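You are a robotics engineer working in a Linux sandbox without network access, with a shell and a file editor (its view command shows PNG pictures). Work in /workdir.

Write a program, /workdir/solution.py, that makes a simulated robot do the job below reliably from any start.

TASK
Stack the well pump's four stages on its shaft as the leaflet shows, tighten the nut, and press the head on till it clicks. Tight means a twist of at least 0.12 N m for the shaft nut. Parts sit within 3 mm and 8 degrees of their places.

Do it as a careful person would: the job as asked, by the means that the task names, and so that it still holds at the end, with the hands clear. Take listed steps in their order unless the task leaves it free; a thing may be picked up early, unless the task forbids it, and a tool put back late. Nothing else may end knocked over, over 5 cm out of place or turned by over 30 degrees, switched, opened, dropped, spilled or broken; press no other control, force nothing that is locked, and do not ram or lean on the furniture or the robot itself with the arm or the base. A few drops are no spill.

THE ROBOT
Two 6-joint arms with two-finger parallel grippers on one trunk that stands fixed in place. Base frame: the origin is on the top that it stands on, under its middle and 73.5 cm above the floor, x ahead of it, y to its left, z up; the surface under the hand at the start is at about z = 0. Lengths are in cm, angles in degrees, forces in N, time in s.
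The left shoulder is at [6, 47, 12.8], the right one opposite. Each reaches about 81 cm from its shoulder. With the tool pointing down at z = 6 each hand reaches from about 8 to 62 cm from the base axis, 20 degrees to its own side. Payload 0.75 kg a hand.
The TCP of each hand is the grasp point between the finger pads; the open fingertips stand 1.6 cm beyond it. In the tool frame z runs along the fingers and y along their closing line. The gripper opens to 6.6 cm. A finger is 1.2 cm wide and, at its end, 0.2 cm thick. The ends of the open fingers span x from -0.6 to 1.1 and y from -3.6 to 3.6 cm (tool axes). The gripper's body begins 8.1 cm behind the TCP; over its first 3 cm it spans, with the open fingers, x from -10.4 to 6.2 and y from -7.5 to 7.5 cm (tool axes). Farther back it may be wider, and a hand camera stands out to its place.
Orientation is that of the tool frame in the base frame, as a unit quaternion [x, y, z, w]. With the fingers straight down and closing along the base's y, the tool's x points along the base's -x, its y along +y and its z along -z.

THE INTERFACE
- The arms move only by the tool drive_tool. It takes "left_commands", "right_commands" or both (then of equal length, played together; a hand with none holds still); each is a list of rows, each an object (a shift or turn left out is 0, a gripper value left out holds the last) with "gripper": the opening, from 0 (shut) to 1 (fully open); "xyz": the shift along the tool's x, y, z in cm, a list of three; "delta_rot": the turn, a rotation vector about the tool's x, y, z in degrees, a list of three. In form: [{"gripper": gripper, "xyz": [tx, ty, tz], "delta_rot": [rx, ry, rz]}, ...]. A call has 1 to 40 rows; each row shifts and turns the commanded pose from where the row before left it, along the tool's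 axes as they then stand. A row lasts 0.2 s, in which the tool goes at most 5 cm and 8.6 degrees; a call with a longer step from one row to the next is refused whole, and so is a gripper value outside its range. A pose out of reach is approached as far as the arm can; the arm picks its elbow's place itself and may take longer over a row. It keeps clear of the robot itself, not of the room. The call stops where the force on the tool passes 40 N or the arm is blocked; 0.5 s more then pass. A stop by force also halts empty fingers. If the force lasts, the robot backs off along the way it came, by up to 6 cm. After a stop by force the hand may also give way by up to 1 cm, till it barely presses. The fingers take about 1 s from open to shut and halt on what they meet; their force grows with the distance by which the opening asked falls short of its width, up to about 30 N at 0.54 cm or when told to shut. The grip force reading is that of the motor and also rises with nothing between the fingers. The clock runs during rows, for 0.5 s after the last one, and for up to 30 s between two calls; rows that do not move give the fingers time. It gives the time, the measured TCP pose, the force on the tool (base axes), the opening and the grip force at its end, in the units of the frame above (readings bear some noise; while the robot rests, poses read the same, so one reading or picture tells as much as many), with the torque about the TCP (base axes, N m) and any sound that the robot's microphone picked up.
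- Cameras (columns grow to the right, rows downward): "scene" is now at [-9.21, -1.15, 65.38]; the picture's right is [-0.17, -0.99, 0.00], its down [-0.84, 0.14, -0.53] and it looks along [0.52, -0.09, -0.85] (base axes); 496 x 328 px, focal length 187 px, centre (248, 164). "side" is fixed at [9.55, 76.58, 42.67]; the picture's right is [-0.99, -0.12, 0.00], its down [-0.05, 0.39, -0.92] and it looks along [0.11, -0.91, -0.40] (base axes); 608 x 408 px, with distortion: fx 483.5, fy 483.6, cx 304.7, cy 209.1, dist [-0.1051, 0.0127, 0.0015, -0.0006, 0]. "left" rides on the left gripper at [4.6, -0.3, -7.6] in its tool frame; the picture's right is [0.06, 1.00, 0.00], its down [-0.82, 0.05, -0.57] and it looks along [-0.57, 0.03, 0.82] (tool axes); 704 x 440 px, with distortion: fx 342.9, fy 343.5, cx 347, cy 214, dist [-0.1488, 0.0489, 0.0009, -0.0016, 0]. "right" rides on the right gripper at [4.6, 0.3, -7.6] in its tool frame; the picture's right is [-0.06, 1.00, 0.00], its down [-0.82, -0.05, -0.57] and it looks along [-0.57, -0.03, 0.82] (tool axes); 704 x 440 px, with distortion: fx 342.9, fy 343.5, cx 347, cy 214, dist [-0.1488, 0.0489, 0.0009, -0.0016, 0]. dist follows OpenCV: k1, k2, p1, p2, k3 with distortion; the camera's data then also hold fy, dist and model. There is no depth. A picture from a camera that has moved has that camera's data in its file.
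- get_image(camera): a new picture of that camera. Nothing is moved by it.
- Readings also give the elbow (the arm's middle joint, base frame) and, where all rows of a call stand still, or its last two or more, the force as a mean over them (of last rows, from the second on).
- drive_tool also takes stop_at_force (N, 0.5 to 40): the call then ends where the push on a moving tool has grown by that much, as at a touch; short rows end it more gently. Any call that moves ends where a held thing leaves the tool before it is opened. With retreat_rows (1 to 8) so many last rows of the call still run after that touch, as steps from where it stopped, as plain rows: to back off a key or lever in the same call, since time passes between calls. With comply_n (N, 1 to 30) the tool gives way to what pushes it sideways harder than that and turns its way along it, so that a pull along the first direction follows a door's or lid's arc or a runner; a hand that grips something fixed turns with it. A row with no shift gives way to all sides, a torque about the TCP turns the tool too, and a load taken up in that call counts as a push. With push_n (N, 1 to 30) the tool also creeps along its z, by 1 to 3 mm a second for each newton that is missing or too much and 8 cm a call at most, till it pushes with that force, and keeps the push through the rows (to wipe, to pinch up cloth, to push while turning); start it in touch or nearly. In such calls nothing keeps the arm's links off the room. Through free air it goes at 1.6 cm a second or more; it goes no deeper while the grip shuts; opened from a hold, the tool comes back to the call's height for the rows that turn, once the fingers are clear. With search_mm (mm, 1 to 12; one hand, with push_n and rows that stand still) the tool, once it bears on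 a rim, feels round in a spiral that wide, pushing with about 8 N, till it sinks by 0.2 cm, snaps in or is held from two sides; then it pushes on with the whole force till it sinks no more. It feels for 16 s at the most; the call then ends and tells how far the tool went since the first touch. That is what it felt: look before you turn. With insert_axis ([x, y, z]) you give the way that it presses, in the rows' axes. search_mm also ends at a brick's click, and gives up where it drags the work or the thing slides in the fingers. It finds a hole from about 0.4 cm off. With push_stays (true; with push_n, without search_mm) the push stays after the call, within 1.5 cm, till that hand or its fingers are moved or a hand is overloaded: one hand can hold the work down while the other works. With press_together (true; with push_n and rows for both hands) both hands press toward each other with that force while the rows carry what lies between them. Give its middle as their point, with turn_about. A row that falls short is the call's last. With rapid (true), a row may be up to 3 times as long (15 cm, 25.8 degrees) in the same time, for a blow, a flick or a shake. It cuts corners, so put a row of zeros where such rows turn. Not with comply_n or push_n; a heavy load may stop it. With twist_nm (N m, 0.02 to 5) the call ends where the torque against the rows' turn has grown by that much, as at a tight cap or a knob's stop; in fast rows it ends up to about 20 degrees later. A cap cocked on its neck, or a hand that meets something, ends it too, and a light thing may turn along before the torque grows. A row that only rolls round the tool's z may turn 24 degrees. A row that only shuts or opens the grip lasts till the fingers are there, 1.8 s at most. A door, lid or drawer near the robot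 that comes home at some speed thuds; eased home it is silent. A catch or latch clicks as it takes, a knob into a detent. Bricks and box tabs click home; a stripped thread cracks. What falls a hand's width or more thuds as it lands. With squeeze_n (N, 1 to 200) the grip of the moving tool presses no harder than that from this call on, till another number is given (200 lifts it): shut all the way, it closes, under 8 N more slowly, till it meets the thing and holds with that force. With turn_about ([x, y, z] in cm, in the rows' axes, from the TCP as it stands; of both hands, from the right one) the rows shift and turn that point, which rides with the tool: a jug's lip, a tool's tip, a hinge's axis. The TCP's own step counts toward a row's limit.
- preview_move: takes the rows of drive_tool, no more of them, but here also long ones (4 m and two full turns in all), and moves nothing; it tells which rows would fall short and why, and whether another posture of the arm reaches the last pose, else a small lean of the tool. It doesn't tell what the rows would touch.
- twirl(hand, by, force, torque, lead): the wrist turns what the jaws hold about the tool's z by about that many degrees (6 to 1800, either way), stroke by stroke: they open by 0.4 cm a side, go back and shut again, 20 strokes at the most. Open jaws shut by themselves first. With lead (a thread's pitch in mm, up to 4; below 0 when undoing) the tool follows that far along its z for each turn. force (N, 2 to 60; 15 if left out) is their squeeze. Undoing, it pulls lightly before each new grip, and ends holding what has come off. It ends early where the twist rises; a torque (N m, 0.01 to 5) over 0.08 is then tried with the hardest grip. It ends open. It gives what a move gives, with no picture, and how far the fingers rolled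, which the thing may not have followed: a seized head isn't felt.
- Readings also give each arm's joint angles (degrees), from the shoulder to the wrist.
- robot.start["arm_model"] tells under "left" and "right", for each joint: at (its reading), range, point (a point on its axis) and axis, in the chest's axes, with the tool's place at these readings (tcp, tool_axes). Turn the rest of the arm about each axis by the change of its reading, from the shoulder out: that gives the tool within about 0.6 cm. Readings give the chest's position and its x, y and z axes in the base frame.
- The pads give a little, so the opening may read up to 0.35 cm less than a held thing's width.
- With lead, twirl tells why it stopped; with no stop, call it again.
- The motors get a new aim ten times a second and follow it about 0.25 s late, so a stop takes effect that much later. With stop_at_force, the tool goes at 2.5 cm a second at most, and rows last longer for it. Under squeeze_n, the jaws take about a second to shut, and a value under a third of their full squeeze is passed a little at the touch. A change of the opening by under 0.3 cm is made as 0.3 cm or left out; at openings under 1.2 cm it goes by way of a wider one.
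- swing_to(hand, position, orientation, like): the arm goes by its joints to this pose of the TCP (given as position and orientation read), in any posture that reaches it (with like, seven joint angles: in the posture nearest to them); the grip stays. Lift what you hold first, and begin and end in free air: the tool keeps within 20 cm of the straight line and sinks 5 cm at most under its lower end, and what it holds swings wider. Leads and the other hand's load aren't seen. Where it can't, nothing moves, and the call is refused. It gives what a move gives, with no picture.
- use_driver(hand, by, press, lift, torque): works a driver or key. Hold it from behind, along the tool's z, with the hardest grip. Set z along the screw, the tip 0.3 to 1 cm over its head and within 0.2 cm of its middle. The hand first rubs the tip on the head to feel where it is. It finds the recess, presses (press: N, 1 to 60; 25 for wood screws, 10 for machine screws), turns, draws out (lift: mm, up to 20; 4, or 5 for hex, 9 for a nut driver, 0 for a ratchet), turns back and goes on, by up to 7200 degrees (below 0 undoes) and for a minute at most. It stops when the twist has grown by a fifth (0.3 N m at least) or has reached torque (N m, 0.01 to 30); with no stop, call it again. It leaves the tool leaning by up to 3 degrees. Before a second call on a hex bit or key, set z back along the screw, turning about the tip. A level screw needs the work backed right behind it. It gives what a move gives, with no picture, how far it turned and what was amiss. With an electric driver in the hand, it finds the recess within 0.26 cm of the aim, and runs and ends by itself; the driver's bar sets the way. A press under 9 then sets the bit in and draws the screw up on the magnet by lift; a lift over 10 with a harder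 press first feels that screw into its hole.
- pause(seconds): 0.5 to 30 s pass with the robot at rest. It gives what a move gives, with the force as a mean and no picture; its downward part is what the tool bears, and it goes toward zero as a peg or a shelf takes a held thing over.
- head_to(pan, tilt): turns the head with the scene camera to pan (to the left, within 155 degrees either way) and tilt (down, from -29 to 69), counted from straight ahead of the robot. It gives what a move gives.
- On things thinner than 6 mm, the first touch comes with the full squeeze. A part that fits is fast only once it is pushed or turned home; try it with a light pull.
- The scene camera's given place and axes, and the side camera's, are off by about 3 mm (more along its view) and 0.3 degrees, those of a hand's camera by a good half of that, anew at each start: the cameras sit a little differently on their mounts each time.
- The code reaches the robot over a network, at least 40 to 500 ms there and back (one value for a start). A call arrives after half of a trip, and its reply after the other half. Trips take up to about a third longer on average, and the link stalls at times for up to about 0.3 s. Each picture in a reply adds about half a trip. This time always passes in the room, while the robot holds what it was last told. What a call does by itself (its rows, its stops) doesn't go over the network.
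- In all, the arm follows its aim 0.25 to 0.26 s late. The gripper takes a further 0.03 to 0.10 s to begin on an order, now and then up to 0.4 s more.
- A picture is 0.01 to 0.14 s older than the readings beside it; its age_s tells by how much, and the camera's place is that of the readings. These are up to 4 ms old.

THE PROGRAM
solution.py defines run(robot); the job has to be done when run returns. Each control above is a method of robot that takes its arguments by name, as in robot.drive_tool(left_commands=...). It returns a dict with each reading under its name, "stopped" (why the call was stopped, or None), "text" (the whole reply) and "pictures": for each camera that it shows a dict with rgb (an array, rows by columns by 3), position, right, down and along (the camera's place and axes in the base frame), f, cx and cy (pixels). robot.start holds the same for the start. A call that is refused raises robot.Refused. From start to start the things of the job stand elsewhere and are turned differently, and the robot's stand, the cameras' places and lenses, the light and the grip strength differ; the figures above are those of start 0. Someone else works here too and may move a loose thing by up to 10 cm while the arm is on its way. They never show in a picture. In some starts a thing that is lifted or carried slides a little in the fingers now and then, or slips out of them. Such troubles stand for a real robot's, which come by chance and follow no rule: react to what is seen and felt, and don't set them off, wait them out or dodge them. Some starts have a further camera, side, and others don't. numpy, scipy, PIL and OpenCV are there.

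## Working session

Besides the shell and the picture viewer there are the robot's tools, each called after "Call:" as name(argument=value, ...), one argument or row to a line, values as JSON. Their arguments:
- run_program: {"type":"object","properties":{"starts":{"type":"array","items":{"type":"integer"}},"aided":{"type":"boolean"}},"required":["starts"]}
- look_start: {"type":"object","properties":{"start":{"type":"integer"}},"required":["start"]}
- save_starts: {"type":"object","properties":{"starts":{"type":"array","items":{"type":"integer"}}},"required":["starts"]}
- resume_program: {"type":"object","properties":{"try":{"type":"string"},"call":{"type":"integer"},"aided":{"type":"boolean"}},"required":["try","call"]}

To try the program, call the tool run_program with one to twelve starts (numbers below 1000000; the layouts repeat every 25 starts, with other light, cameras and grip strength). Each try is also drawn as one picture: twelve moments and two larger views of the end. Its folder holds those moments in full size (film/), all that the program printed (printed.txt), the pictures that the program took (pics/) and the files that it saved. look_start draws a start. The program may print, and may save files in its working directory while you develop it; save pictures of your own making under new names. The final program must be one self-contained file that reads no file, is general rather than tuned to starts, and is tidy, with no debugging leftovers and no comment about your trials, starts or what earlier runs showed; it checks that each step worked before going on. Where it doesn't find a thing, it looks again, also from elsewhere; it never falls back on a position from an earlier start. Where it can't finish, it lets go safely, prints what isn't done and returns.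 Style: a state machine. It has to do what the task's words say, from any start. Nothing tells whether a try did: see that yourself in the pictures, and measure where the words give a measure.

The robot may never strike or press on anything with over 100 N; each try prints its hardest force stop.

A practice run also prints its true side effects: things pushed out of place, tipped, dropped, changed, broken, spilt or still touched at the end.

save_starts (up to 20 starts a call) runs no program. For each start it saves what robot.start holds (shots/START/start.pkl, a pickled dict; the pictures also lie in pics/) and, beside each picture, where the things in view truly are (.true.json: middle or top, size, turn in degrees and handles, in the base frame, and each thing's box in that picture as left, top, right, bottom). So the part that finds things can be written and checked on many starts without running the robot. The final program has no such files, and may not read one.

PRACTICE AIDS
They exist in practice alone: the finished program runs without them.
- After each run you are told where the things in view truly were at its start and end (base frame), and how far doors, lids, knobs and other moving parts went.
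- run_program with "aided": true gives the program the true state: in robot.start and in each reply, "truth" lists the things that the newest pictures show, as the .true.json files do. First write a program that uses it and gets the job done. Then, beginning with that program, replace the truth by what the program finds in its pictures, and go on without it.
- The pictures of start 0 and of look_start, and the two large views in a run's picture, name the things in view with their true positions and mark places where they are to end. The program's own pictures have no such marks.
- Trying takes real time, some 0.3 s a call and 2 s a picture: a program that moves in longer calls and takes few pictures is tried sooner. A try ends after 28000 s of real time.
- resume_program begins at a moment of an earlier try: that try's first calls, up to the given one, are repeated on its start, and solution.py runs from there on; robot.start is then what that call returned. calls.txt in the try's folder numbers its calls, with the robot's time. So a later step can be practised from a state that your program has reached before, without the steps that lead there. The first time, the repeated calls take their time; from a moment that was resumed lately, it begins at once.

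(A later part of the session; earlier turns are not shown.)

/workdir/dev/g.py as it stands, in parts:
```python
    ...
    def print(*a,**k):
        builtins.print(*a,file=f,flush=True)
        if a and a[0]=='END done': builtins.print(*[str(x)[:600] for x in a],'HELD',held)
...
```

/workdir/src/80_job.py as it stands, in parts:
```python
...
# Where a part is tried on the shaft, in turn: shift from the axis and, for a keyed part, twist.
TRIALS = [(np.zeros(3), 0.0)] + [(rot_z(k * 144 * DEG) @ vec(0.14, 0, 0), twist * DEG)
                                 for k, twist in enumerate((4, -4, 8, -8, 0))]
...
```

```bash
cd /workdir && sed -n 1480,1983p solution.py
```

```text
    def known(self, kind):
        return [part for part in self.loose if part.kind is kind and not doubtful(self.pump, part)]

    def forget(self, part):
        self.loose = [other for other in self.loose if other is not part]

    def room(self, without=None):
        return Room(self.pump, self.arms, [part for part in self.loose if part is not without])

    def plan(self, part, arms, near=None):
        return plan_grasp(self.room(part), self.pump, arms, part, self.seat, near, self.failed_grasps)

    def note_parts(self, view, middle, reach):
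        """Adds what a picture shows near a point to the known parts."""
        found = find_parts(view, self.pump, Room(self.pump, self.arms, []), middle, reach)
        self.loose = distinct(self.loose + [part for part in found if not self.is_dismissed(part)])

    def is_dismissed(self, part):
        return plausibility(part) < 0.6 and sum(dist(part.middle, spot) < 2 for spot in self.false_alarms) >= 2

    def examine(self, view, part):
        """Replaces a part by what a close picture shows at its place, and returns that."""
        middle = part.middle
        self.forget(part)
        found = find_parts(view, self.pump, Room(self.pump, self.arms, []), middle, 8, part)
        for other in found:
            other.examined = dist(other.middle, middle) < 1.5 + other.kind.radius and other.score > CONVINCING
        self.loose = distinct(self.loose + [other for other in found if other.examined or not self.is_dismissed(other)])
        there = [other for other in self.loose if not doubtful(self.pump, other) and dist(other.middle, middle) < 2.5]
        if not there:
            self.false_alarms.append(middle)
            self.loose = [other for other in self.loose if other.examined or not self.is_dismissed(other)]
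        return there

    def go(self, arm, goal, jaws=None):
        """Takes an arm to a tool pose by a clear way."""
        load = self.grasp.held(self.kind.cloud()) if self.gripping and arm is self.arm else None
        path = self.room().route(arm, arm.through([goal])[0], max(arm.opening, jaws or 0), load)
        arm.follow(path, 1.0 if load is None else 0.7, jaws, still=2)
        arm.trim()

    def arm_for(self, point):
        return self.arms[int(point[1] > self.pump.tray.p[1] / 2)]

    @staticmethod
    def parking(arm):
        out = np.sign(arm.shoulder[1]) * 10 * DEG
        return Pose(arm.shoulder * vec(1, 1, 0) + rot_z(out) @ vec(24, 0, 25), hand_axes(out, 0))

    def make_way_for(self, arm):
        for other in self.arms:
            if other is not arm and dist(other.tool.p, self.parking(other).p) > 5:
                self.go(other, self.parking(other))

    def look_at(self, arm, target, turn, tilt, height, below, beside=0):
        """A picture of a point from the nearest viewpoint to the given one that the arm can take."""
        for lean in [*range(tilt, 56, 5), *range(tilt - 5, -36, -5)]:
            axes = hand_axes(arm.bearing(target) + turn * DEG, lean * DEG)
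            ray = axes @ vec(-np.sin(below * DEG), np.tan(beside * DEG), np.cos(below * DEG))
            mount = axes @ arm.camera_mount().p
            goal = Pose(target + ray * (height + mount[2] - target[2]) / ray[2] - mount, axes)
            if posture_cost(self.room(), arm, [goal], JAW) < np.inf:
                self.make_way_for(arm)
                self.go(arm, goal, JAW)
                return arm.look()
        return None

    def tool_for(self, foot, spin=0.0):
        """The tool pose that holds the part on the shaft's axis with its foot at a height."""
        held = self.grasp.held
        R = self.pump.pose.R @ rot_z(self.grasp.spin + spin) @ rot(-self.kind.slant * DEG * held.R[1])
        return Pose(self.axis + foot * UP, R) * held.inverse

    def force_on_shaft(self, outward, across, down):
        """What to ask for to get a force: a hand that bears down gives way inward, the more so if it slants."""
        axes = rot_z(self.arm.bearing(self.axis))
        slant = self.arm.tool.axis @ axes[:, 0]
        return axes @ vec(outward + down * np.interp(slant, (0.27, 0.5), (0.15, 0.36)), across, -down)

    def find_pump_again(self):
        """Takes a good look at the pump, which may have been shifted or turned."""
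        free = [arm for arm in self.arms if not (self.gripping and arm is self.arm)]
        arm = min(free, key=lambda arm: dist(arm.tool.p, self.pump.pose.p))
        for look in CALIBRATION_LOOKS:
            view = self.look_at(arm, self.pump.at(4), *look)
            if view and self.pump.follow(view, 11):
                return
        raise Trouble("the pump was not found again")

    def lift_off_shaft(self):
        self.arm.glide(self.arm.tool.shifted(max(HOVER - self.held.p[2], 0) * UP), pace=0.25)

    def let_go(self):
        arm = self.arm
        arm.follow([arm.joints], still=0)
        arm.set_jaws(self.grasp.opening, still=1)
        self.gripping = False
        if arm.solve(stood_back(arm.tool)) is None:
            arm.follow([arm.raised(arm.joints, arm.tool.p[2] + LOOK_BACK)], 0.5, still=2)
        else:
            arm.glide(stood_back(arm.tool), pace=0.5, still=2)
        arm.trim()

    def setback(self, why, then):
        print(f"Step {self.done + 1}, {self.kind.name}: {why}")
        self.setbacks += 1
        return then if self.setbacks <= PATIENCE else self.give_up

    def advance(self, state):
        """Runs one state and returns the next."""
        try:
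            return state()
        except (Trouble, self.robot.Refused) as trouble:
            if state in (self.finish, self.give_up):
                print(f"The arms could not be parked: {trouble}")
                return None
            return self.setback(trouble, self.recover)

    # -- states: finding the way about

    def clear_view(self):
        for arm in self.arms:
            arm.rest()
            arm.follow([arm.raised(arm.joints, 25)] + arm.through([self.parking(arm)]))
        return self.seek_pump

    def seek_pump(self):
        for pan, tilt in ((0, 55), (-12, 50), (12, 60)):
            self.robot.head_to(pan=pan + 3 * (self.setbacks % 3), tilt=tilt - self.setbacks)
            self.pump = find_pump(View(self.robot.get_image(camera="scene")["pictures"]["scene"]))
            if self.pump:
                return self.calibrate
        raise Trouble("the pump was not found")

    def calibrate(self):
        for arm in self.arms:
            arm.sightings, tints = [], []
            for look in 2 * CALIBRATION_LOOKS:
                if len(arm.sightings) == len(CALIBRATION_LOOKS):
                    break
                view = self.look_at(arm, self.pump.at(4), *look)
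                if view and not arm.finger_fit:
                    arm.find_fingers(view)
                if view and arm.finger_fit and self.pump.sight(arm, view, 7 * DEG / (1 + 0.8 * len(tints))):
                    tints.append(self.pump.plate_tint(view))
            if len(arm.sightings) < 4:
                raise Trouble(f"the {arm.side} arm could not be calibrated")
            arm.tint = np.median(tints, 0)
        self.search_from = self.pump.pose(vec(8, 14, 0))
        return self.survey

    def survey(self):
        """Looks over the table, outward from one place, till enough of the parts sought are known."""
        self.grasp, pump = None, self.pump
        spots = np.mgrid[NEAR_EDGE + 4:58:4, -68:69:4, 2.5:3].reshape(3, -1).T
        spots = spots[searched(pump, spots) & (Room(pump, self.arms, []).gaps(spots) > 0.5)]
        far_side = [self.arm_for(spot) is not self.arm_for(self.search_from) for spot in spots]
        order = np.linalg.norm(spots - self.search_from, axis=1) + 60 * np.array(far_side) + 150 * (pump.on_tray(spots) < -3)
        spots, turn = spots[np.argsort(order)], (0, 30, -30)[self.setbacks % 3]
        while len(spots) and any(len(self.known(kind)) < self.needed(kind) for kind in self.sought):
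            first, unseen = spots[0], np.arange(len(spots)) > 0
            view = self.look_at(self.arm_for(first), first, turn, -10, 23, 20)
            if view:
                rings = view.project(spots[:, None] + arc(3.2, 0, 10)[:, 0])
                unseen &= ((view.shows(rings).mean(1) < 0.85) | (np.linalg.norm(spots - view.pose.p, axis=1) > 38)
                           | (np.linalg.norm(spots - first, axis=1) > 21))
                self.note_parts(view, first, 24)
            spots = spots[unseen]
            for part in [part for part in self.loose if doubtful(pump, part) and part.kind in self.sought]:
                view = part in self.loose and self.look_at(self.arm_for(part.middle), part.middle, turn, 0, 12, 15)
                if view:
                    self.examine(view, part)
        if not self.known(self.kind):
            self.loose, self.false_alarms, self.sought = [], [], KINDS      # it may have been taken for something else
            return self.setback("it was not found", self.survey)
        return self.choose

    # -- states: fetching a part

    def choose(self):
        self.sought = [self.kind]
        if not self.known(self.kind):
            return self.survey
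        plans = []
        for part in self.known(self.kind):
            cost, grasp = self.plan(part, self.arms)
            plans.append((cost + 10 * max(0.55 - part.score, 0), grasp, part))
        _, self.grasp, self.part = min(plans, key=lambda plan: plan[0])
        self.search_from = self.part.middle
        if self.grasp is None:
            self.loose = [part for part in self.loose if part.kind is not self.kind
                          and dist(part.middle, self.search_from) > 8]
            return self.setback("it cannot be reached", self.survey)
        self.make_way_for(self.arm)
        return self.inspect

    def inspect(self):
        """Looks at the part from just behind the grasp, till the grasp needs no more change."""
        for _ in range(3):
            tool = self.grasp.tool_on(self.part)
            self.go(self.arm, stood_back(tool), JAW)
            there = [part for part in self.examine(self.arm.look(), self.part) if part.kind is self.kind]
            if not there:
                self.failed_grasps.append(tool)
                return self.setback("it is not where it was", self.survey)
            self.part = there[0]
            _, grasp = self.plan(self.part, [self.arm], self.arm.tool)
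            if grasp is None:
                return self.setback("this arm cannot take it", self.choose)
            self.grasp = grasp
            change = stood_back(grasp.tool_on(self.part)).offset_from(self.arm.tool)
            if np.linalg.norm(change[:3]) < 2 and np.linalg.norm(change[3:]) < 16 * DEG:
                break
        return self.pick

    def pick(self):
        arm, kind, grasp = self.arm, self.kind, self.grasp
        tool = grasp.tool_on(self.part)
        self.forget(self.part)
        self.failed_grasps.append(tool)
        near = stood_back(tool, min(kind.height - kind.grip + 0.8, 2.2))
        arm.glide(near, jaws=grasp.opening, still=2)
        arm.trim()
        arm.settle(near, PAD, 0.12, 0.25, tries=3)
        arm.glide(tool, pace=0.2)
        if arm.tool(PAD)[2] - tool(PAD)[2] < 0.55:
            arm.trim()
            arm.settle(tool, PAD, 0.18, 0.18, tries=2)
        if arm.tool(PAD)[2] - tool(PAD)[2] > (0.28 if self.part.lying else 0.55):
            raise Trouble("the fingers met something beside it")
        if flat_on_floor(self.pump, self.part):
            arm.push(arm.joints, PAD, -2 * UP)
        arm.set_jaws(0, still=1)
        self.gripping = True
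        if not self.holding:
            if self.part.score < 0.45:
                self.false_alarms.append(self.part.middle)
            raise Trouble("the fingers missed it")
        self.failed_grasps.pop()
        grasp.held = arm.tool.inverse * (self.part.pose * kind.upended if grasp.upended else self.part.pose)
        grasp.held.p[1] = 0
        if self.at_shaft(self.held.p):
            self.lift_off_shaft()
        else:
            self.taken_at = arm.tool
            arm.glide(arm.tool.shifted(3 * UP))
        arm.trim()
        return self.carry

    def carry(self):
        self.axis = self.pump.pose.p
        self.make_way_for(self.arm)
        self.go(self.arm, self.tool_for(HOVER))
        return self.line_up

    # -- states: fitting a part

    def line_up(self):
        """Measures the part in the fingers and the shaft's tip in one picture."""
        arm = self.arm
        view = arm.look()
        self.part.pose = self.held
        self.part.locate_held(view, arm.tool)
        if not self.holding or self.part.score < 0.35:
            raise Trouble("it is not in the fingers as it was")
        self.grasp.held = arm.tool.inverse * self.part.pose
        self.axis = self.pump.find_tip(view, self.part)
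        return self.hang_washer if self.kind is WASHER else self.lower

    def lower(self):
        """Sets the part on the shaft; where it stalls, lifts it a little and tries again close by."""
        arm, centre, height = self.arm, self.axis, SHAFT_TOP + 0.5
        for shift, twist in TRIALS:
            self.axis, twist = centre + shift, twist * self.kind.keyed
            arm.glide(self.tool_for(height + 0.5, twist))
            arm.trim()
            arm.settle(self.tool_for(height, twist), self.grasp.held.p, 0.06, 0.25, 8 if height > SHAFT_TOP else 2)
            if self.descend(twist):
                return self.press if self.kind is HEAD else self.release
            height = self.held.p[2] + 0.35
        raise Trouble("it does not go down the shaft")

    def descend(self, twist):
        """Feels the part down the shaft in short steps; False if it stalls on the way."""
        kind, wiggled_at = self.kind, np.inf
        landing = LANDING.get(kind, self.seat)
        while True:
            start = self.held.p[2]
            goal = max(start - (1.0 if start > HEX_TOP - 0.8 else 2.0), landing - 1.0)
            while goal < start - 0.3 and self.arm.solve(self.tool_for(goal, twist)) is None:
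                goal += 0.2
            self.arm.glide(self.tool_for(goal, twist), pace=0.25)
            height = self.held.p[2]
            if height < landing - 0.65:
                raise Trouble("nothing is there to bear it")
            if goal + 0.35 < height < landing + (0.3 if kind in LANDING or wiggled_at < landing + 1 else 0.15):
                return True
            if start - height < 0.25:
                if kind in (SPACER, BUSH) and height < HEX_TOP - 0.3:
                    return True             # only the fingers cock it; let go, it slides home
                if height > wiggled_at - 0.3:
                    return False
                wiggled_at = height
                self.wiggle(twist)

    def wiggle(self, twist):
        """Bears down lightly on a widening spiral, twisting a keyed part to and fro."""
        height = self.held.p[2] - 0.6
        self.arm.glide(*[self.tool_for(height, twist + self.kind.keyed * a * np.sin(a) * 0.8 * DEG)
                         .shifted(0.03 * a * vec(np.cos(a), np.sin(a), 0)) for a in np.linspace(0, 4 * np.pi, 17)],
                       pace=0.12)

    def hang_washer(self):
        """Lands the washer aslant on the tip, draws it across till its hole catches, and works it down."""
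        arm, side = self.arm, unit(self.tool_for(SHAFT_TOP).R[:, 1] * vec(1, 1, 0))

        def tool(rise, along, across):
            return self.tool_for(SHAFT_TOP + rise).shifted(along * np.cross(side, UP) + across * side)
        spiral = [tool(0.7 * k - 1.1, 0.25 * k * np.cos(4 * np.pi * k), -0.35 * k * np.sin(4 * np.pi * k))
                  for k in np.linspace(1, 0, 17)[1:]]
        for across in (0, 0.15, -0.15):
            arm.glide(tool(1.0, -0.7, across))
            arm.trim()
            arm.settle(tool(0.45, -0.7, across), self.grasp.held.p, 0.08, 0.15, tries=3)
            arm.glide(tool(-0.2, -0.7, across), tool(-0.4, 0.2, across), *spiral, pace=0.06)
            if self.held.p[2] < SHAFT_TOP - 0.35:
                return self.release
        raise Trouble("it does not go over the tip")

    def press(self):
        """Pushes the head down harder and harder till it clicks."""
        arm, start = self.arm, self.arm.joints
        arm.heard = ""
        with suppress(Stopped):
            for push in PUSHES:
                if not arm.clicked:
                    arm.push(start, self.grasp.held(HEAD.grip * UP), self.force_on_shaft(*push))
        self.fastened = arm.clicked
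        return self.release

    def release(self):
        self.search_from = self.pump.pose.p
        self.let_go()
        return self.check

    def check(self):
        """Looks, if need be from several sides, whether the part sits where it should."""
        kind, seat, seen = self.kind, self.seat, None
        for turn in (None, 25, -25):
            view = self.arm.look() if turn is None else self.look_at(self.arm, self.pump.at(seat / 2), turn, 15, 26, 15)
            if view is None:
                continue
            self.pump.follow(view, 1.5 if turn is None else 11, (kind.radius + 0.15, seat, seat + kind.height + 0.9))
            part = find_on_shaft(view, self.pump, kind, seat)
            if part is None:
                continue
            self.part = seen = part
            if kind is NUT and not self.fastened and part.pose.p[2] < LANDING[NUT] + 0.25:
                return self.torque_up if self.snug else self.tighten
            if part.pose.p[2] < seat + 0.25 and part.lean < (4 if kind.large else 8) * DEG:
                if self.fastened or kind not in LANDING:
                    return self.next_part
        if self.fastened and (kind is HEAD or seen is None or seen.pose.p[2] < seat + 0.5):
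            return self.next_part
        if seen is None:
            return self.setback("it is not on the shaft", self.survey)
        return self.setback("it is not home", self.retake)

    def spanner(self, point, height):
        """An arm, and its poses above and on the nut, with a point of the tool on the shaft's axis.

        The fingers stand as upright as the arm's reach allows, on two flats, and rolled well back.
        """
        def tool(arm, heading, tilt, z):
            R = turn_onto(-UP, hand_axes(arm.bearing(self.axis), tilt * DEG)[:, 2]) @ hand_axes(heading, 0)
            return Pose(self.axis + z * UP - R @ point, R)
        for tilt in range(0, 15, 2):
            options = []
            for arm in self.arms:
                for heading in heading_of(self.part.pose.R[:, 0]) + DEG * np.arange(0, 360, 60):
                    poses = tool(arm, heading, tilt + 8 * bool(tilt), SHAFT_TOP + 2.2), tool(arm, heading, tilt, height)
                    above, on = [arm.solve(pose, spare=0.6) for pose in poses]
                    if above is not None and on is not None:
                        options.append((abs(on[5] + STROKE / 2) + (arm is not self.arm), arm, *poses))
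            if options:
                return min(options, key=lambda option: option[0])[1:]
        raise Trouble("the nut cannot be reached from above")

    def straddle_nut(self, point, height):
        """Sets the open fingers on both sides of the nut; returns the tool's pose there."""
        self.axis = self.pump.pose.p
        arm, above, tool = self.spanner(point, height)
        self.grasp = replace(self.grasp, arm=arm)
        self.make_way_for(arm)
        self.go(arm, above, NUT_FREE + 1)
        arm.glide(tool, pace=0.2, jaws=NUT_FREE + 0.5)
        arm.trim()
        arm.settle(tool, point, 0.08, 0.15, tries=4)
        return tool

    def tighten(self):
        """Runs the nut down in light strokes till it seats."""
        point = PAD * UP
        tool = self.straddle_nut(point, self.part.pose.p[2] + 0.5)
        for _ in range(13):
            self.snug = not self.arm.roll(STROKE, 1.0, NUT_LIGHT, twist=0.1)
            if self.snug:
                return self.release
            self.arm.roll(-STROKE, 1.0, NUT_FREE)
            tool = tool.shifted(-min(0.08, tool(point)[2] - self.seat - 0.4) * UP)
            self.arm.settle(tool, point, 0.15, 0.25, tries=2)
        raise Trouble("it does not seat")

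    def torque_up(self):
        """Takes the nut with the full grip, holds the pump down by it and turns it till it is tight.

        The first pull drags the stack round, so the nut is eased off to unwind it and pulled once more.
        """
        self.straddle_nut(PAD, self.seat + 0.45)
        arm, down = self.arm, self.force_on_shaft(0, 0, 10)
        arm.set_jaws(0, still=1)
        arm.push(arm.joints, PAD, down)
        self.snug = not arm.roll(STROKE / 2, 0.3, 0, twist=NUT_TWIST - 0.01 * self.setbacks)
        self.fastened = self.snug and self.eased
        if self.snug and not self.eased:
            arm.push(arm.joints, PAD, down)
            arm.roll(-22 * DEG, 0.05, 0)
            self.eased = True
        self.let_go()
        return self.check if self.snug else self.setback("it is not tight yet", self.check)

    def next_part(self):
        if self.kind is HEAD:
            return self.finish
        self.pump.built = self.done = self.done + 1
        self.setbacks, self.fastened, self.grasp, self.failed_grasps = 0, False, None, []
        if self.kind is HEAD:
            self.find_pump_again()          # tightening the nut may have turned it
        return self.choose

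    def finish(self):
        print("The pump is assembled.")
        self.make_way_for(None)

    # -- states: putting things right

    def recover(self):
        """Goes on according to where the part in work is now."""
        if self.search_from is None:
            return self.clear_view
        if self.grasp is None:
            return self.survey
        arm = self.arm
        arm.follow([arm.joints], still=2)
        at_shaft = self.at_shaft(arm.tool(PAD))
        if self.holding:
            if at_shaft:
                self.lift_off_shaft()
                self.find_pump_again()
            return self.carry if self.setbacks % 3 else self.put_back
        self.search_from = arm.tool(PAD)
        self.forget(self.part)
        self.let_go()
        return self.check if at_shaft or self.at_shaft(self.part.pose.p) else self.survey

    def retake(self):
        """Prepares to lift a part that has stuck on the shaft and to fit it afresh."""
        self.fastened = self.snug = False
        if self.kind is NUT and self.part.pose.p[2] < LANDING[NUT] + 0.25:
            return self.tighten
        _, grasp = self.plan(self.part, self.arms, self.arm.tool)
        if grasp is None:
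            raise Trouble("it cannot be taken off again")
        self.grasp = grasp
        self.make_way_for(self.arm)
        self.go(self.arm, stood_back(grasp.tool_on(self.part)), JAW)
        return self.pick

    def put_back(self):
        """Sets the part down where it was taken, to take it afresh."""
        self.make_way_for(self.arm)
        self.go(self.arm, self.taken_at.shifted(3 * UP))
        self.arm.glide(self.taken_at, pace=0.2)
        self.let_go()
        self.search_from = self.taken_at(PAD)
        return self.survey

    def give_up(self):
        print("Not done: " + ", ".join(kind.name for kind, _ in STACK[self.done:]) + ".")
        if self.grasp and self.holding:
            if self.at_shaft(self.held.p):
                self.lift_off_shaft()
            self.put_back()
        elif self.grasp:
            self.let_go()
        if self.pump:
            self.make_way_for(None)


def run(robot):
    job = Job(robot)
    state = job.clear_view
    while state:
        state = job.advance(state)
```

```bash
cd /workdir && sed -i 's/^TRIALS = \[(np.zeros(3), 0.0)\] + \[(rot_z(k \* 144 \* DEG) @ vec(0.14, 0, 0), twist \* DEG)/OFFSETS = [(np.zeros(3), 0.0)] + [(rot_z(k * 144 * DEG) @ vec(0.14, 0, 0), twist * DEG)/; s/^\( *\)for k, twist in enumerate((4, -4, 8, -8, 0))\]/ \1for k, twist in enumerate((4, -4, 8, -8, 0))]/; s/for shift, twist in TRIALS:/for shift, twist in OFFSETS:/' src/80_job.py && diff -r src src_037; ./build.sh && python3 -c "import solution; print(len(solution.OFFSETS))" && (python3 -m pyflakes solution.py 2>&1 | head) ; cp solution.py final_038.py; md5sum solution.py
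```

```text
diff -r src/80_job.py src_037/80_job.py
12,13c12,13
< OFFSETS = [(np.zeros(3), 0.0)] + [(rot_z(k * 144 * DEG) @ vec(0.14, 0, 0), twist * DEG)
<                                   for k, twist in enumerate((4, -4, 8, -8, 0))]
---
> TRIALS = [(np.zeros(3), 0.0)] + [(rot_z(k * 144 * DEG) @ vec(0.14, 0, 0), twist * DEG)
>                                  for k, twist in enumerate((4, -4, 8, -8, 0))]
340c340
<         for shift, twist in OFFSETS:
---
>         for shift, twist in TRIALS:
1983 solution.py
6
python3.13: No module named pyflakes
c0f198198385137c05498adea08f7cf4  solution.py
```

Call:
run_program(
  starts=[602,605,606,611,613,614,615,617,618,619,621,622],
)

```text
start 602: the program ran to its end; ended at 1227 s after 585 calls; force stops 0; side effects: none; picture: runs/038_start602/film.png
truly, at the start (base frame, cm): stage impeller middle [25.2, 4.0, 2.4], turned -90.0 degrees; steel spacer middle [44.1, -7.8, 1.8], turned -15.0 degrees; stage diffuser middle [15.6, -30.4, 1.4], turned -164.0 degrees; stage impeller middle [25.2, 13.2, 2.4], turned -78.0 degrees; steel spacer middle [49.5, -6.5, 1.8], turned 88.0 degrees; stage diffuser middle [24.0, -14.8, 2.6], turned 126.0 degrees; stage impeller middle [34.4, 4.0, 2.4], turned -66.0 degrees; steel spacer middle [53.5, -3.3, 0.8], turned -93.0 degrees; stage diffuser middle [34.1, -29.0, 2.6], turned -127.0 degrees; stage impeller middle [34.4, 13.2, 2.4], turned -54.0 degrees; steel spacer middle [41.4, 18.9, 1.8], turned -109.0 degrees; stage diffuser middle [37.9, -43.1, 2.6], turned -57.0 degrees; bronze bush middle [20.3, 26.4, 2.0], turned 48.0 degrees; bearing spider middle [48.6, -17.4, 2.5], turned 49.0 degrees; shaft washer middle [32.2, 21.5, 2.1], turned -90.0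 degrees; shaft nut middle [25.3, -27.2, 2.0], turned -115.0 degrees
truly, at the end (base frame, cm): stage impeller middle [35.2, -10.0, 8.7], turned -89.0 degrees; steel spacer middle [35.2, -10.0, 7.5], turned -59.0 degrees; stage diffuser middle [35.3, -9.9, 13.7], turned -90.0 degrees; stage impeller middle [35.3, -10.0, 6.3], turned -91.0 degrees; steel spacer middle [35.2, -9.9, 9.8], turned 86.0 degrees; stage diffuser middle [35.3, -9.9, 6.6], turned 144.0 degrees; stage impeller middle [35.2, -9.9, 11.0], turned -91.0 degrees; steel spacer middle [35.3, -10.0, 14.6], turned -28.0 degrees; stage diffuser middle [35.3, -9.9, 9.0], turned -97.0 degrees; stage impeller middle [35.3, -10.0, 13.4], turned -93.0 degrees; steel spacer middle [35.3, -10.0, 12.2], turned -167.0 degrees; stage diffuser middle [35.3, -9.9, 11.3], turned -26.0 degrees; bronze bush middle [35.2, -10.0, 16.0], turned -8.0 degrees; bearing spider middle [35.3, -9.9, 16.0], turned 25.0 degrees; shaft washer middle [35.3, -10.0, 16.8], turned -137.0 degrees; shaft nut middle [35.3, -10.0, 17.7], turned 144.0 degrees
Step 14, spider: it is not where it was
The pump is assembled.

start 605: the program ran to its end; ended at 1092 s after 558 calls; force stops 0; side effects: none; picture: runs/038_start605/film.png
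truly, at the start (base frame, cm): stage impeller middle [25.2, 4.0, 2.4], turned -90.0 degrees; steel spacer middle [47.8, -8.1, 1.8], turned -123.0 degrees; stage diffuser middle [15.9, -32.8, 2.0], turned -40.0 degrees; stage impeller middle [25.2, 13.2, 2.4], turned -78.0 degrees; steel spacer middle [48.4, -1.2, 1.8], turned -116.0 degrees; stage diffuser middle [25.4, -49.8, 2.6], turned -133.0 degrees; stage impeller middle [34.4, 4.0, 2.4], turned -66.0 degrees; steel spacer middle [51.2, 4.8, 1.8], turned -33.0 degrees; stage diffuser middle [32.1, -22.4, 2.6], turned -31.0 degrees; stage impeller middle [34.4, 13.2, 2.4], turned -54.0 degrees; steel spacer middle [39.1, 23.8, 1.8], turned 50.0 degrees; stage diffuser middle [48.7, -39.8, 2.6], turned -133.0 degrees; bronze bush middle [15.8, 22.7, 0.8], turned 130.0 degrees; bearing spider middle [46.9, -28.2, 2.5], turned 95.0 degrees; shaft washer middle [32.2, 21.5, 2.1], turned -90.0 degrees; shaft nut middle [22.8, -16.4, 2.0], turned 19.0 degrees
truly, at the end (base frame, cm): stage impeller middle [35.3, -9.9, 13.5], turned -89.0 degrees; steel spacer middle [35.4, -9.8, 7.5], turned -138.0 degrees; stage diffuser middle [35.4, -9.8, 13.7], turned -52.0 degrees; stage impeller middle [35.4, -9.8, 8.7], turned -90.0 degrees; steel spacer middle [35.4, -9.8, 9.9], turned -120.0 degrees; stage diffuser middle [35.4, -9.8, 11.3], turned -83.0 degrees; stage impeller middle [35.4, -9.8, 11.1], turned -90.0 degrees; steel spacer middle [35.4, -9.9, 12.3], turned -43.0 degrees; stage diffuser middle [35.4, -9.8, 9.0], turned -29.0 degrees; stage impeller middle [35.3, -9.8, 6.3], turned -90.0 degrees; steel spacer middle [35.4, -9.8, 14.6], turned -7.0 degrees; stage diffuser middle [35.4, -9.8, 6.6], turned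 -75.0 degrees; bronze bush middle [35.4, -9.8, 16.0], turned 92.0 degrees; bearing spider middle [35.4, -9.8, 16.0], turned 122.0 degrees; shaft washer middle [35.4, -9.9, 16.9], turned -127.0 degrees; shaft nut middle [35.3, -9.8, 17.8], turned -103.0 degrees
The pump is assembled.

start 606: the program ran to its end; ended at 1098 s after 549 calls; force stops 0; side effects: none; picture: runs/038_start606/film.png
truly, at the start (base frame, cm): stage impeller middle [25.2, 19.0, 2.4], turned -90.0 degrees; steel spacer middle [51.0, -1.0, 1.8], turned -87.0 degrees; stage diffuser middle [14.8, -4.9, 1.4], turned 124.0 degrees; stage impeller middle [25.2, 28.2, 2.4], turned -78.0 degrees; steel spacer middle [48.1, 12.3, 1.8], turned -126.0 degrees; stage diffuser middle [25.5, -32.9, 2.6], turned 53.0 degrees; stage impeller middle [34.4, 19.0, 2.4], turned -66.0 degrees; steel spacer middle [47.4, 22.7, 1.8], turned -65.0 degrees; stage diffuser middle [35.7, -32.5, 2.6], turned 117.0 degrees; stage impeller middle [34.4, 28.2, 2.4], turned -54.0 degrees; steel spacer middle [39.8, 43.1, 1.8], turned -153.0 degrees; stage diffuser middle [34.5, -10.1, 2.6], turned 15.0 degrees; bronze bush middle [19.5, 43.7, 2.0], turned 163.0 degrees; bearing spider middle [45.5, -4.0, 2.5], turned -93.0 degrees; shaft washer middle [32.2, 36.5, 2.1], turned -90.0 degrees; shaft nut middle [19.8, 3.5, 2.0], turned -175.0 degrees
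truly, at the end (base frame, cm): stage impeller middle [35.2, 4.9, 6.3], turned -90.0 degrees; steel spacer middle [35.3, 5.0, 14.6], turned -86.0 degrees; stage diffuser middle [35.3, 4.9, 9.0], turned -174.0 degrees; stage impeller middle [35.2, 4.9, 11.0], turned -88.0 degrees; steel spacer middle [35.3, 4.9, 9.8], turned -141.0 degrees; stage diffuser middle [35.2, 4.9, 11.3], turned 100.0 degrees; stage impeller middle [35.3, 4.9, 8.7], turned -90.0 degrees; steel spacer middle [35.3, 4.9, 7.5], turned -120.0 degrees; stage diffuser middle [35.2, 4.9, 13.7], turned -151.0 degrees; stage impeller middle [35.2, 4.9, 13.4], turned -87.0 degrees; steel spacer middle [35.2, 4.9, 12.2], turned 152.0 degrees; stage diffuser middle [35.3, 4.9, 6.6], turned -18.0 degrees; bronze bush middle [35.2, 4.9, 16.0], turned -115.0 degrees; bearing spider middle [35.2, 4.9, 16.0], turned -85.0 degrees; shaft washer middle [35.3, 5.0, 16.8], turned -121.0 degrees; shaft nut middle [35.2, 4.9, 17.7], turned -177.0 degrees
The pump is assembled.

start 611: the program ran to its end; ended at 1192 s after 609 calls; force stops 0; side effects: none; picture: runs/038_start611/film.png
truly, at the start (base frame, cm): stage impeller middle [25.2, 14.0, 2.4], turned -90.0 degrees; steel spacer middle [48.4, 13.4, 1.8], turned 29.0 degrees; stage diffuser middle [16.8, -21.3, 2.1], turned 27.0 degrees; stage impeller middle [25.2, 23.2, 2.4], turned -78.0 degrees; steel spacer middle [46.7, 9.3, 1.8], turned -171.0 degrees; stage diffuser middle [15.8, -0.9, 2.0], turned -78.0 degrees; stage impeller middle [34.4, 14.0, 2.4], turned -66.0 degrees; steel spacer middle [48.8, 5.4, 1.8], turned -179.0 degrees; stage diffuser middle [37.5, -14.4, 2.6], turned 44.0 degrees; stage impeller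 middle [34.4, 23.2, 2.4], turned -54.0 degrees; steel spacer middle [50.3, 25.5, 1.8], turned -152.0 degrees; stage diffuser middle [34.4, -23.2, 2.6], turned -90.0 degrees; bronze bush middle [20.0, 31.9, 2.0], turned -55.0 degrees; bearing spider middle [46.9, -5.4, 2.5], turned 165.0 degrees; shaft washer middle [32.2, 31.5, 2.1], turned -90.0 degrees; shaft nut middle [26.2, -38.1, 2.0], turned -63.0 degrees
truly, at the end (base frame, cm): stage impeller middle [35.3, 0.0, 6.3], turned -89.0 degrees; steel spacer middle [35.3, 0.1, 12.2], turned 12.0 degrees; stage diffuser middle [35.2, 0.1, 13.8], turned -31.0 degrees; stage impeller middle [35.2, 0.0, 13.4], turned -94.0 degrees; steel spacer middle [35.3, 0.1, 7.5], turned 165.0 degrees; stage diffuser middle [35.2, 0.1, 6.6], turned -137.0 degrees; stage impeller middle [35.3, 0.0, 8.7], turned -90.0 degrees; steel spacer middle [35.2, 0.1, 14.6], turned 159.0 degrees; stage diffuser middle [35.2, 0.1, 9.0], turned 82.0 degrees; stage impeller middle [35.3, 0.0, 11.0], turned -92.0 degrees; steel spacer middle [35.2, 0.0, 9.8], turned -180.0 degrees; stage diffuser middle [35.2, 0.1, 11.4], turned -69.0 degrees; bronze bush middle [35.2, 0.1, 16.0], turned -52.0 degrees; bearing spider middle [35.2, 0.1, 16.1], turned 165.0 degrees; shaft washer middle [35.2, 0.0, 16.8], turned -136.0 degrees; shaft nut middle [35.3, 0.0, 17.7], turned -62.0 degrees
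Step 12, diffuser: it is not where it was
The pump is assembled.

start 613: the program ran to its end; ended at 1322 s after 556 calls; force stops 0; side effects: none; picture: runs/038_start613/film.png
truly, at the start (base frame, cm): stage impeller middle [25.2, 14.0, 2.4], turned -90.0 degrees; steel spacer middle [42.1, 20.4, 1.8], turned -173.0 degrees; stage diffuser middle [24.0, -5.4, 2.6], turned 101.0 degrees; stage impeller middle [25.2, 23.2, 2.4], turned -78.0 degrees; steel spacer middle [47.5, 5.0, 1.8], turned -77.0 degrees; stage diffuser middle [16.1, -15.8, 2.0], turned -65.0 degrees; stage impeller middle [34.4, 14.0, 2.4], turned -66.0 degrees; steel spacer middle [51.2, 7.9, 1.8], turned 174.0 degrees; stage diffuser middle [43.6, -25.1, 2.6], turned -154.0 degrees; stage impeller middle [34.4, 23.2, 2.4], turned -54.0 degrees; steel spacer middle [31.3, 36.3, 1.8], turned 126.0 degrees; stage diffuser middle [34.4, -23.2, 2.6], turned -90.0 degrees; bronze bush middle [19.0, 25.5, 2.0], turned 21.0 degrees; bearing spider middle [47.3, -10.0, 2.5], turned -50.0 degrees; shaft washer middle [32.2, 31.5, 2.1], turned -90.0 degrees; shaft nut middle [23.7, -20.5, 2.0], turned 0.0 degrees
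truly, at the end (base frame, cm): stage impeller middle [35.2, 0.0, 6.3], turned -89.0 degrees; steel spacer middle [35.3, 0.0, 7.5], turned -140.0 degrees; stage diffuser middle [35.3, 0.0, 9.0], turned 114.0 degrees; stage impeller middle [35.3, 0.0, 13.5], turned -89.0 degrees; steel spacer middle [35.3, 0.0, 9.9], turned -91.0 degrees; stage diffuser middle [35.3, 0.0, 6.6], turned -21.0 degrees; stage impeller middle [35.2, 0.0, 8.7], turned -90.0 degrees; steel spacer middle [35.3, 0.0, 12.3], turned 160.0 degrees; stage diffuser middle [35.3, 0.0, 11.3], turned -129.0 degrees; stage impeller middle [35.2, 0.0, 11.1], turned -90.0 degrees; steel spacer middle [35.2, 0.0, 14.6], turned 114.0 degrees; stage diffuser middle [35.3, 0.0, 13.7], turned -91.0 degrees; bronze bush middle [35.3, 0.0, 16.0], turned 40.0 degrees; bearing spider middle [35.3, 0.0, 16.0], turned -39.0 degrees; shaft washer middle [35.3, 0.0, 16.9], turned -124.0 degrees; shaft nut middle [35.2, 0.0, 17.8], turned -86.0 degrees
The pump is assembled.

start 614: the program ran to its end; ended at 1293 s after 559 calls; force stops 0; side effects: none; picture: runs/038_start614/film.png
truly, at the start (base frame, cm): stage impeller middle [25.2, -1.0, 2.4], turned -90.0 degrees; steel spacer middle [48.2, -22.3, 1.8], turned 106.0 degrees; stage diffuser middle [16.5, -12.0, 2.1], turned 50.0 degrees; stage impeller middle [25.2, 8.2, 2.4], turned -78.0 degrees; steel spacer middle [40.5, 4.3, 1.8], turned 102.0 degrees; stage diffuser middle [16.4, -34.6, 2.1], turned -156.0 degrees; stage impeller middle [34.4, -1.0, 2.4], turned -66.0 degrees; steel spacer middle [53.4, 2.9, 0.8], turned 90.0 degrees; stage diffuser middle [37.5, -26.5, 2.6], turned -178.0 degrees; stage impeller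 middle [34.4, 8.2, 2.4], turned -54.0 degrees; steel spacer middle [35.7, 20.6, 1.8], turned -42.0 degrees; stage diffuser middle [35.9, -38.2, 2.6], turned 150.0 degrees; bronze bush middle [16.5, 13.6, 0.9], turned -81.0 degrees; bearing spider middle [49.5, -30.4, 2.5], turned 101.0 degrees; shaft washer middle [32.2, 16.5, 2.1], turned -90.0 degrees; shaft nut middle [20.0, -27.8, 2.0], turned -10.0 degrees
truly, at the end (base frame, cm): stage impeller middle [35.2, -14.9, 13.4], turned -98.0 degrees; steel spacer middle [35.3, -14.9, 9.8], turned 117.0 degrees; stage diffuser middle [35.3, -14.9, 6.6], turned -54.0 degrees; stage impeller middle [35.2, -14.9, 8.7], turned -89.0 degrees; steel spacer middle [35.3, -14.9, 7.5], turned 91.0 degrees; stage diffuser middle [35.3, -14.9, 13.7], turned 54.0 degrees; stage impeller middle [35.3, -14.9, 11.0], turned -95.0 degrees; steel spacer middle [35.3, -14.9, 14.6], turned -69.0 degrees; stage diffuser middle [35.3, -14.9, 9.0], turned -160.0 degrees; stage impeller middle [35.3, -14.9, 6.3], turned -90.0 degrees; steel spacer middle [35.3, -14.9, 12.2], turned -96.0 degrees; stage diffuser middle [35.3, -14.9, 11.3], turned 180.0 degrees; bronze bush middle [35.3, -14.9, 15.9], turned -132.0 degrees; bearing spider middle [35.3, -14.9, 16.0], turned 133.0 degrees; shaft washer middle [35.3, -14.9, 16.8], turned -141.0 degrees; shaft nut middle [35.2, -14.9, 17.7], turned -164.0 degrees
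Step 8, spacer: it is not where it was
The pump is assembled.

start 615: the program ran to its end; ended at 1079 s after 546 calls; force stops 0; side effects: none; picture: runs/038_start615/film.png
truly, at the start (base frame, cm): stage impeller middle [25.2, 14.0, 2.4], turned -90.0 degrees; steel spacer middle [50.5, -10.6, 1.8], turned -95.0 degrees; stage diffuser middle [16.4, -5.7, 2.1], turned 60.0 degrees; stage impeller middle [25.2, 23.2, 2.4], turned -78.0 degrees; steel spacer middle [49.4, 21.1, 1.8], turned 57.0 degrees; stage diffuser middle [24.9, 6.5, 2.6], turned -92.0 degrees; stage impeller middle [34.4, 14.0, 2.4], turned -66.0 degrees; steel spacer middle [41.4, 21.0, 1.8], turned 154.0 degrees; stage diffuser middle [40.1, -36.9, 2.6], turned -140.0 degrees; stage impeller middle [34.4, 23.2, 2.4], turned -54.0 degrees; steel spacer middle [40.6, 31.4, 1.8], turned 65.0 degrees; stage diffuser middle [36.0, -13.3, 2.6], turned 177.0 degrees; bronze bush middle [16.1, 34.1, 0.8], turned -27.0 degrees; bearing spider middle [46.7, -2.3, 2.5], turned -95.0 degrees; shaft washer middle [32.2, 31.5, 2.1], turned -90.0 degrees; shaft nut middle [25.8, -33.2, 2.0], turned 17.0 degrees
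truly, at the end (base frame, cm): stage impeller middle [35.2, 0.0, 6.3], turned -89.0 degrees; steel spacer middle [35.3, 0.1, 7.5], turned -78.0 degrees; stage diffuser middle [35.3, 0.1, 9.0], turned 117.0 degrees; stage impeller middle [35.2, 0.0, 13.5], turned -91.0 degrees; steel spacer middle [35.3, 0.0, 9.9], turned 30.0 degrees; stage diffuser middle [35.3, 0.0, 6.6], turned -121.0 degrees; stage impeller middle [35.3, 0.0, 8.7], turned -90.0 degrees; steel spacer middle [35.3, 0.1, 12.3], turned 121.0 degrees; stage diffuser middle [35.2, 0.0, 13.7], turned -124.0 degrees; stage impeller middle [35.3, 0.1, 11.1], turned -89.0 degrees; steel spacer middle [35.2, 0.1, 14.6], turned 39.0 degrees; stage diffuser middle [35.3, 0.1, 11.3], turned -167.0 degrees; bronze bush middle [35.3, 0.1, 16.0], turned -168.0 degrees; bearing spider middle [35.2, 0.0, 16.0], turned -124.0 degrees; shaft washer middle [35.3, 0.0, 16.9], turned -125.0 degrees; shaft nut middle [35.2, 0.0, 17.8], turned -85.0 degrees
The pump is assembled.

start 617: the program ran to its end; ended at 1101 s after 563 calls; force stops 0; side effects: none; picture: runs/038_start617/film.png
truly, at the start (base frame, cm): stage impeller middle [25.2, 4.0, 2.4], turned -90.0 degrees; steel spacer middle [42.4, 5.4, 1.8], turned 76.0 degrees; stage diffuser middle [22.2, -24.5, 2.6], turned -15.0 degrees; stage impeller middle [25.2, 13.2, 2.4], turned -78.0 degrees; steel spacer middle [47.5, 8.8, 1.8], turned 75.0 degrees; stage diffuser middle [24.1, -15.0, 2.6], turned -36.0 degrees; stage impeller middle [34.4, 4.0, 2.4], turned -66.0 degrees; steel spacer middle [43.4, 9.8, 1.8], turned 151.0 degrees; stage diffuser middle [35.6, -22.8, 2.6], turned -40.0 degrees; stage impeller middle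 [34.4, 13.2, 2.4], turned -54.0 degrees; steel spacer middle [43.9, 21.1, 1.8], turned 31.0 degrees; stage diffuser middle [34.4, -33.2, 2.6], turned -90.0 degrees; bronze bush middle [20.8, 28.5, 2.0], turned 158.0 degrees; bearing spider middle [47.6, -5.5, 2.5], turned -152.0 degrees; shaft washer middle [32.2, 21.5, 2.1], turned -90.0 degrees; shaft nut middle [27.0, -46.9, 2.0], turned -139.0 degrees
truly, at the end (base frame, cm): stage impeller middle [35.3, -10.0, 11.1], turned -89.0 degrees; steel spacer middle [35.2, -9.9, 7.5], turned 79.0 degrees; stage diffuser middle [35.3, -9.9, 11.3], turned -20.0 degrees; stage impeller middle [35.3, -9.9, 8.7], turned -90.0 degrees; steel spacer middle [35.3, -9.9, 12.3], turned 74.0 degrees; stage diffuser middle [35.3, -9.9, 6.6], turned -21.0 degrees; stage impeller middle [35.2, -10.0, 13.5], turned -90.0 degrees; steel spacer middle [35.3, -9.9, 9.9], turned 150.0 degrees; stage diffuser middle [35.3, -9.9, 9.0], turned -41.0 degrees; stage impeller middle [35.3, -9.9, 6.3], turned -90.0 degrees; steel spacer middle [35.3, -9.9, 14.6], turned -29.0 degrees; stage diffuser middle [35.3, -9.9, 13.7], turned -27.0 degrees; bronze bush middle [35.3, -9.9, 16.0], turned 88.0 degrees; bearing spider middle [35.3, -10.0, 16.0], turned -151.0 degrees; shaft washer middle [35.3, -10.0, 16.9], turned -148.0 degrees; shaft nut middle [35.3, -10.0, 17.8], turned 143.0 degrees
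Step 15, washer: the fingers missed it
Step 17, head: it is not where it was
The pump is assembled.

start 618: the program ran to its end; ended at 1498 s after 631 calls; force stops 0; side effects: none; picture: runs/038_start618/film.png
truly, at the start (base frame, cm): stage impeller middle [25.2, 14.0, 2.4], turned -90.0 degrees; steel spacer middle [48.4, -4.2, 1.8], turned 70.0 degrees; stage diffuser middle [22.6, -9.7, 2.6], turned 4.0 degrees; stage impeller middle [25.2, 23.2, 2.4], turned -78.0 degrees; steel spacer middle [42.3, -9.8, 1.8], turned -166.0 degrees; stage diffuser middle [30.4, -38.9, 2.6], turned 72.0 degrees; stage impeller middle [34.4, 14.0, 2.4], turned -66.0 degrees; steel spacer middle [44.4, 13.5, 1.8], turned 21.0 degrees; stage diffuser middle [35.8, -12.6, 2.6], turned 92.0 degrees; stage impeller middle [34.4, 23.2, 2.4], turned -54.0 degrees; steel spacer middle [37.0, 36.1, 1.8], turned -15.0 degrees; stage diffuser middle [35.4, -24.6, 2.6], turned 43.0 degrees; bronze bush middle [17.2, 27.2, 0.8], turned -149.0 degrees; bearing spider middle [47.0, -19.8, 2.5], turned -122.0 degrees; shaft washer middle [32.2, 31.5, 2.1], turned -90.0 degrees; shaft nut middle [24.4, -26.3, 2.0], turned -137.0 degrees
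truly, at the end (base frame, cm): stage impeller middle [35.3, 0.2, 6.3], turned -88.0 degrees; steel spacer middle [35.3, 0.2, 7.5], turned 84.0 degrees; stage diffuser middle [35.3, 0.3, 6.6], turned 7.0 degrees; stage impeller middle [35.3, 0.2, 13.5], turned -92.0 degrees; steel spacer middle [35.3, 0.2, 9.9], turned -151.0 degrees; stage diffuser middle [35.3, 0.3, 13.7], turned 156.0 degrees; stage impeller middle [35.3, 0.2, 8.7], turned -90.0 degrees; steel spacer middle [35.3, 0.3, 14.6], turned 21.0 degrees; stage diffuser middle [35.3, 0.3, 9.0], turned 91.0 degrees; stage impeller middle [35.3, 0.2, 11.1], turned -90.0 degrees; steel spacer middle [35.3, 0.3, 12.3], turned -83.0 degrees; stage diffuser middle [35.3, 0.3, 11.3], turned 66.0 degrees; bronze bush middle [35.3, 0.3, 16.0], turned 171.0 degrees; bearing spider middle [35.3, 0.3, 16.0], turned -87.0 degrees; shaft washer middle [35.3, 0.2, 16.9], turned -124.0 degrees; shaft nut middle [35.3, 0.2, 17.8], turned 90.0 degrees
Step 16, nut: it does not go down the shaft
The pump is assembled.

start 619: the program ran to its end; ended at 1135 s after 546 calls; force stops 0; side effects: none; picture: runs/038_start619/film.png
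truly, at the start (base frame, cm): stage impeller middle [25.2, 19.0, 2.4], turned -90.0 degrees; steel spacer middle [49.0, -2.3, 1.8], turned 42.0 degrees; stage diffuser middle [16.9, 10.6, 2.1], turned 139.0 degrees; stage impeller middle [25.2, 28.2, 2.4], turned -78.0 degrees; steel spacer middle [45.2, 15.4, 1.8], turned -119.0 degrees; stage diffuser middle [22.1, -8.4, 2.6], turned 121.0 degrees; stage impeller middle [34.4, 19.0, 2.4], turned -66.0 degrees; steel spacer middle [50.9, 2.9, 1.8], turned 35.0 degrees; stage diffuser middle [36.1, -7.5, 2.6], turned 8.0 degrees; stage impeller middle [34.4, 28.2, 2.4], turned -54.0 degrees; steel spacer middle [38.8, 34.5, 1.8], turned 35.0 degrees; stage diffuser middle [35.3, -22.3, 2.6], turned -54.0 degrees; bronze bush middle [15.7, 30.0, 0.8], turned -175.0 degrees; bearing spider middle [44.7, -9.5, 2.5], turned -90.0 degrees; shaft washer middle [32.2, 36.5, 2.1], turned -90.0 degrees; shaft nut middle [22.7, 0.8, 2.0], turned 74.0 degrees
truly, at the end (base frame, cm): stage impeller middle [35.2, 5.0, 6.3], turned -90.0 degrees; steel spacer middle [35.2, 5.0, 14.6], turned 43.0 degrees; stage diffuser middle [35.2, 5.0, 6.6], turned 84.0 degrees; stage impeller middle [35.2, 5.0, 11.0], turned -95.0 degrees; steel spacer middle [35.2, 5.0, 7.5], turned -120.0 degrees; stage diffuser middle [35.2, 5.0, 9.0], turned 134.0 degrees; stage impeller middle [35.2, 5.0, 8.7], turned -91.0 degrees; steel spacer middle [35.2, 5.0, 12.2], turned 14.0 degrees; stage diffuser middle [35.2, 5.0, 11.3], turned 5.0 degrees; stage impeller middle [35.2, 5.0, 13.4], turned -99.0 degrees; steel spacer middle [35.2, 5.0, 9.8], turned 4.0 degrees; stage diffuser middle [35.2, 5.0, 13.7], turned -8.0 degrees; bronze bush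 middle [35.2, 5.0, 15.9], turned -149.0 degrees; bearing spider middle [35.2, 5.0, 16.0], turned -72.0 degrees; shaft washer middle [35.2, 5.0, 16.8], turned -151.0 degrees; shaft nut middle [35.2, 5.0, 17.7], turned -14.0 degrees
The pump is assembled.

start 621: the program ran to its end; ended at 1085 s after 545 calls; force stops 0; side effects: none; picture: runs/038_start621/film.png
truly, at the start (base frame, cm): stage impeller middle [25.2, 4.0, 2.4], turned -90.0 degrees; steel spacer middle [43.1, -5.5, 1.8], turned -116.0 degrees; stage diffuser middle [19.6, -9.6, 2.6], turned 72.0 degrees; stage impeller middle [25.2, 13.2, 2.4], turned -78.0 degrees; steel spacer middle [41.4, 5.3, 1.8], turned 158.0 degrees; stage diffuser middle [24.4, -47.9, 2.6], turned -77.0 degrees; stage impeller middle [34.4, 4.0, 2.4], turned -66.0 degrees; steel spacer middle [49.7, -20.1, 1.8], turned -89.0 degrees; stage diffuser middle [43.6, -45.2, 2.6], turned 139.0 degrees; stage impeller middle [34.4, 13.2, 2.4], turned -54.0 degrees; steel spacer middle [41.0, 13.7, 1.8], turned -135.0 degrees; stage diffuser middle [35.6, -28.2, 2.6], turned 70.0 degrees; bronze bush middle [22.6, 19.0, 2.0], turned -134.0 degrees; bearing spider middle [44.7, -24.5, 2.5], turned -90.0 degrees; shaft washer middle [32.2, 21.5, 2.1], turned -90.0 degrees; shaft nut middle [26.8, -15.6, 2.0], turned 157.0 degrees
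truly, at the end (base frame, cm): stage impeller middle [35.2, -10.0, 13.4], turned -93.0 degrees; steel spacer middle [35.2, -9.9, 12.2], turned -104.0 degrees; stage diffuser middle [35.3, -9.9, 6.6], turned 86.0 degrees; stage impeller middle [35.2, -10.0, 8.7], turned -87.0 degrees; steel spacer middle [35.2, -10.0, 7.5], turned -177.0 degrees; stage diffuser middle [35.3, -9.9, 11.4], turned -15.0 degrees; stage impeller middle [35.2, -10.0, 11.0], turned -90.0 degrees; steel spacer middle [35.3, -9.9, 9.8], turned -58.0 degrees; stage diffuser middle [35.3, -9.9, 9.0], turned -180.0 degrees; stage impeller middle [35.2, -10.0, 6.3], turned -91.0 degrees; steel spacer middle [35.2, -9.9, 14.6], turned 177.0 degrees; stage diffuser middle [35.3, -9.9, 13.7], turned 102.0 degrees; bronze bush middle [35.2, -10.0, 16.0], turned -173.0 degrees; bearing spider middle [35.3, -9.9, 16.1], turned -76.0 degrees; shaft washer middle [35.3, -10.0, 16.8], turned -138.0 degrees; shaft nut middle [35.2, -10.0, 17.7], turned 127.0 degrees
Step 8, spacer: the fingers missed it
The pump is assembled.

start 622: the program ran to its end; ended at 1116 s after 553 calls; force stops 0; side effects: none; picture: runs/038_start622/film.png
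truly, at the start (base frame, cm): stage impeller middle [25.2, -1.0, 2.4], turned -90.0 degrees; steel spacer middle [50.9, -10.5, 1.8], turned 96.0 degrees; stage diffuser middle [15.9, -36.4, 2.0], turned 165.0 degrees; stage impeller middle [25.2, 8.2, 2.4], turned -78.0 degrees; steel spacer middle [50.4, -14.7, 1.8], turned -169.0 degrees; stage diffuser middle [25.2, -38.2, 2.6], turned -90.0 degrees; stage impeller middle [34.4, -1.0, 2.4], turned -66.0 degrees; steel spacer middle [51.0, -5.0, 1.8], turned -9.0 degrees; stage diffuser middle [36.2, -28.0, 2.6], turned -115.0 degrees; stage impeller middle [34.4, 8.2, 2.4], turned -54.0 degrees; steel spacer middle [34.3, 19.9, 1.8], turned -155.0 degrees; stage diffuser middle [49.1, -38.8, 2.6], turned 172.0 degrees; bronze bush middle [16.4, 19.1, 0.8], turned -133.0 degrees; bearing spider middle [44.7, -29.5, 2.5], turned -90.0 degrees; shaft washer middle [32.2, 16.5, 2.1], turned -90.0 degrees; shaft nut middle [24.6, -46.4, 2.0], turned -165.0 degrees
truly, at the end (base frame, cm): stage impeller middle [35.3, -14.9, 13.4], turned -90.0 degrees; steel spacer middle [35.3, -14.9, 12.2], turned 97.0 degrees; stage diffuser middle [35.3, -14.9, 13.8], turned 88.0 degrees; stage impeller middle [35.3, -14.9, 8.7], turned -91.0 degrees; steel spacer middle [35.3, -14.9, 9.8], turned -151.0 degrees; stage diffuser middle [35.3, -14.9, 9.0], turned -71.0 degrees; stage impeller middle [35.3, -14.9, 11.0], turned -92.0 degrees; steel spacer middle [35.3, -14.9, 7.5], turned -7.0 degrees; stage diffuser middle [35.3, -14.9, 11.4], turned -97.0 degrees; stage impeller middle [35.3, -14.9, 6.3], turned -91.0 degrees; steel spacer middle [35.3, -14.9, 14.6], turned 178.0 degrees; stage diffuser middle [35.3,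 -14.9, 6.6], turned -144.0 degrees; bronze bush middle [35.3, -14.9, 16.0], turned 177.0 degrees; bearing spider middle [35.3, -14.9, 16.1], turned -65.0 degrees; shaft washer middle [35.2, -15.0, 16.8], turned -132.0 degrees; shaft nut middle [35.3, -14.9, 17.7], turned -140.0 degrees
The pump is assembled.
```

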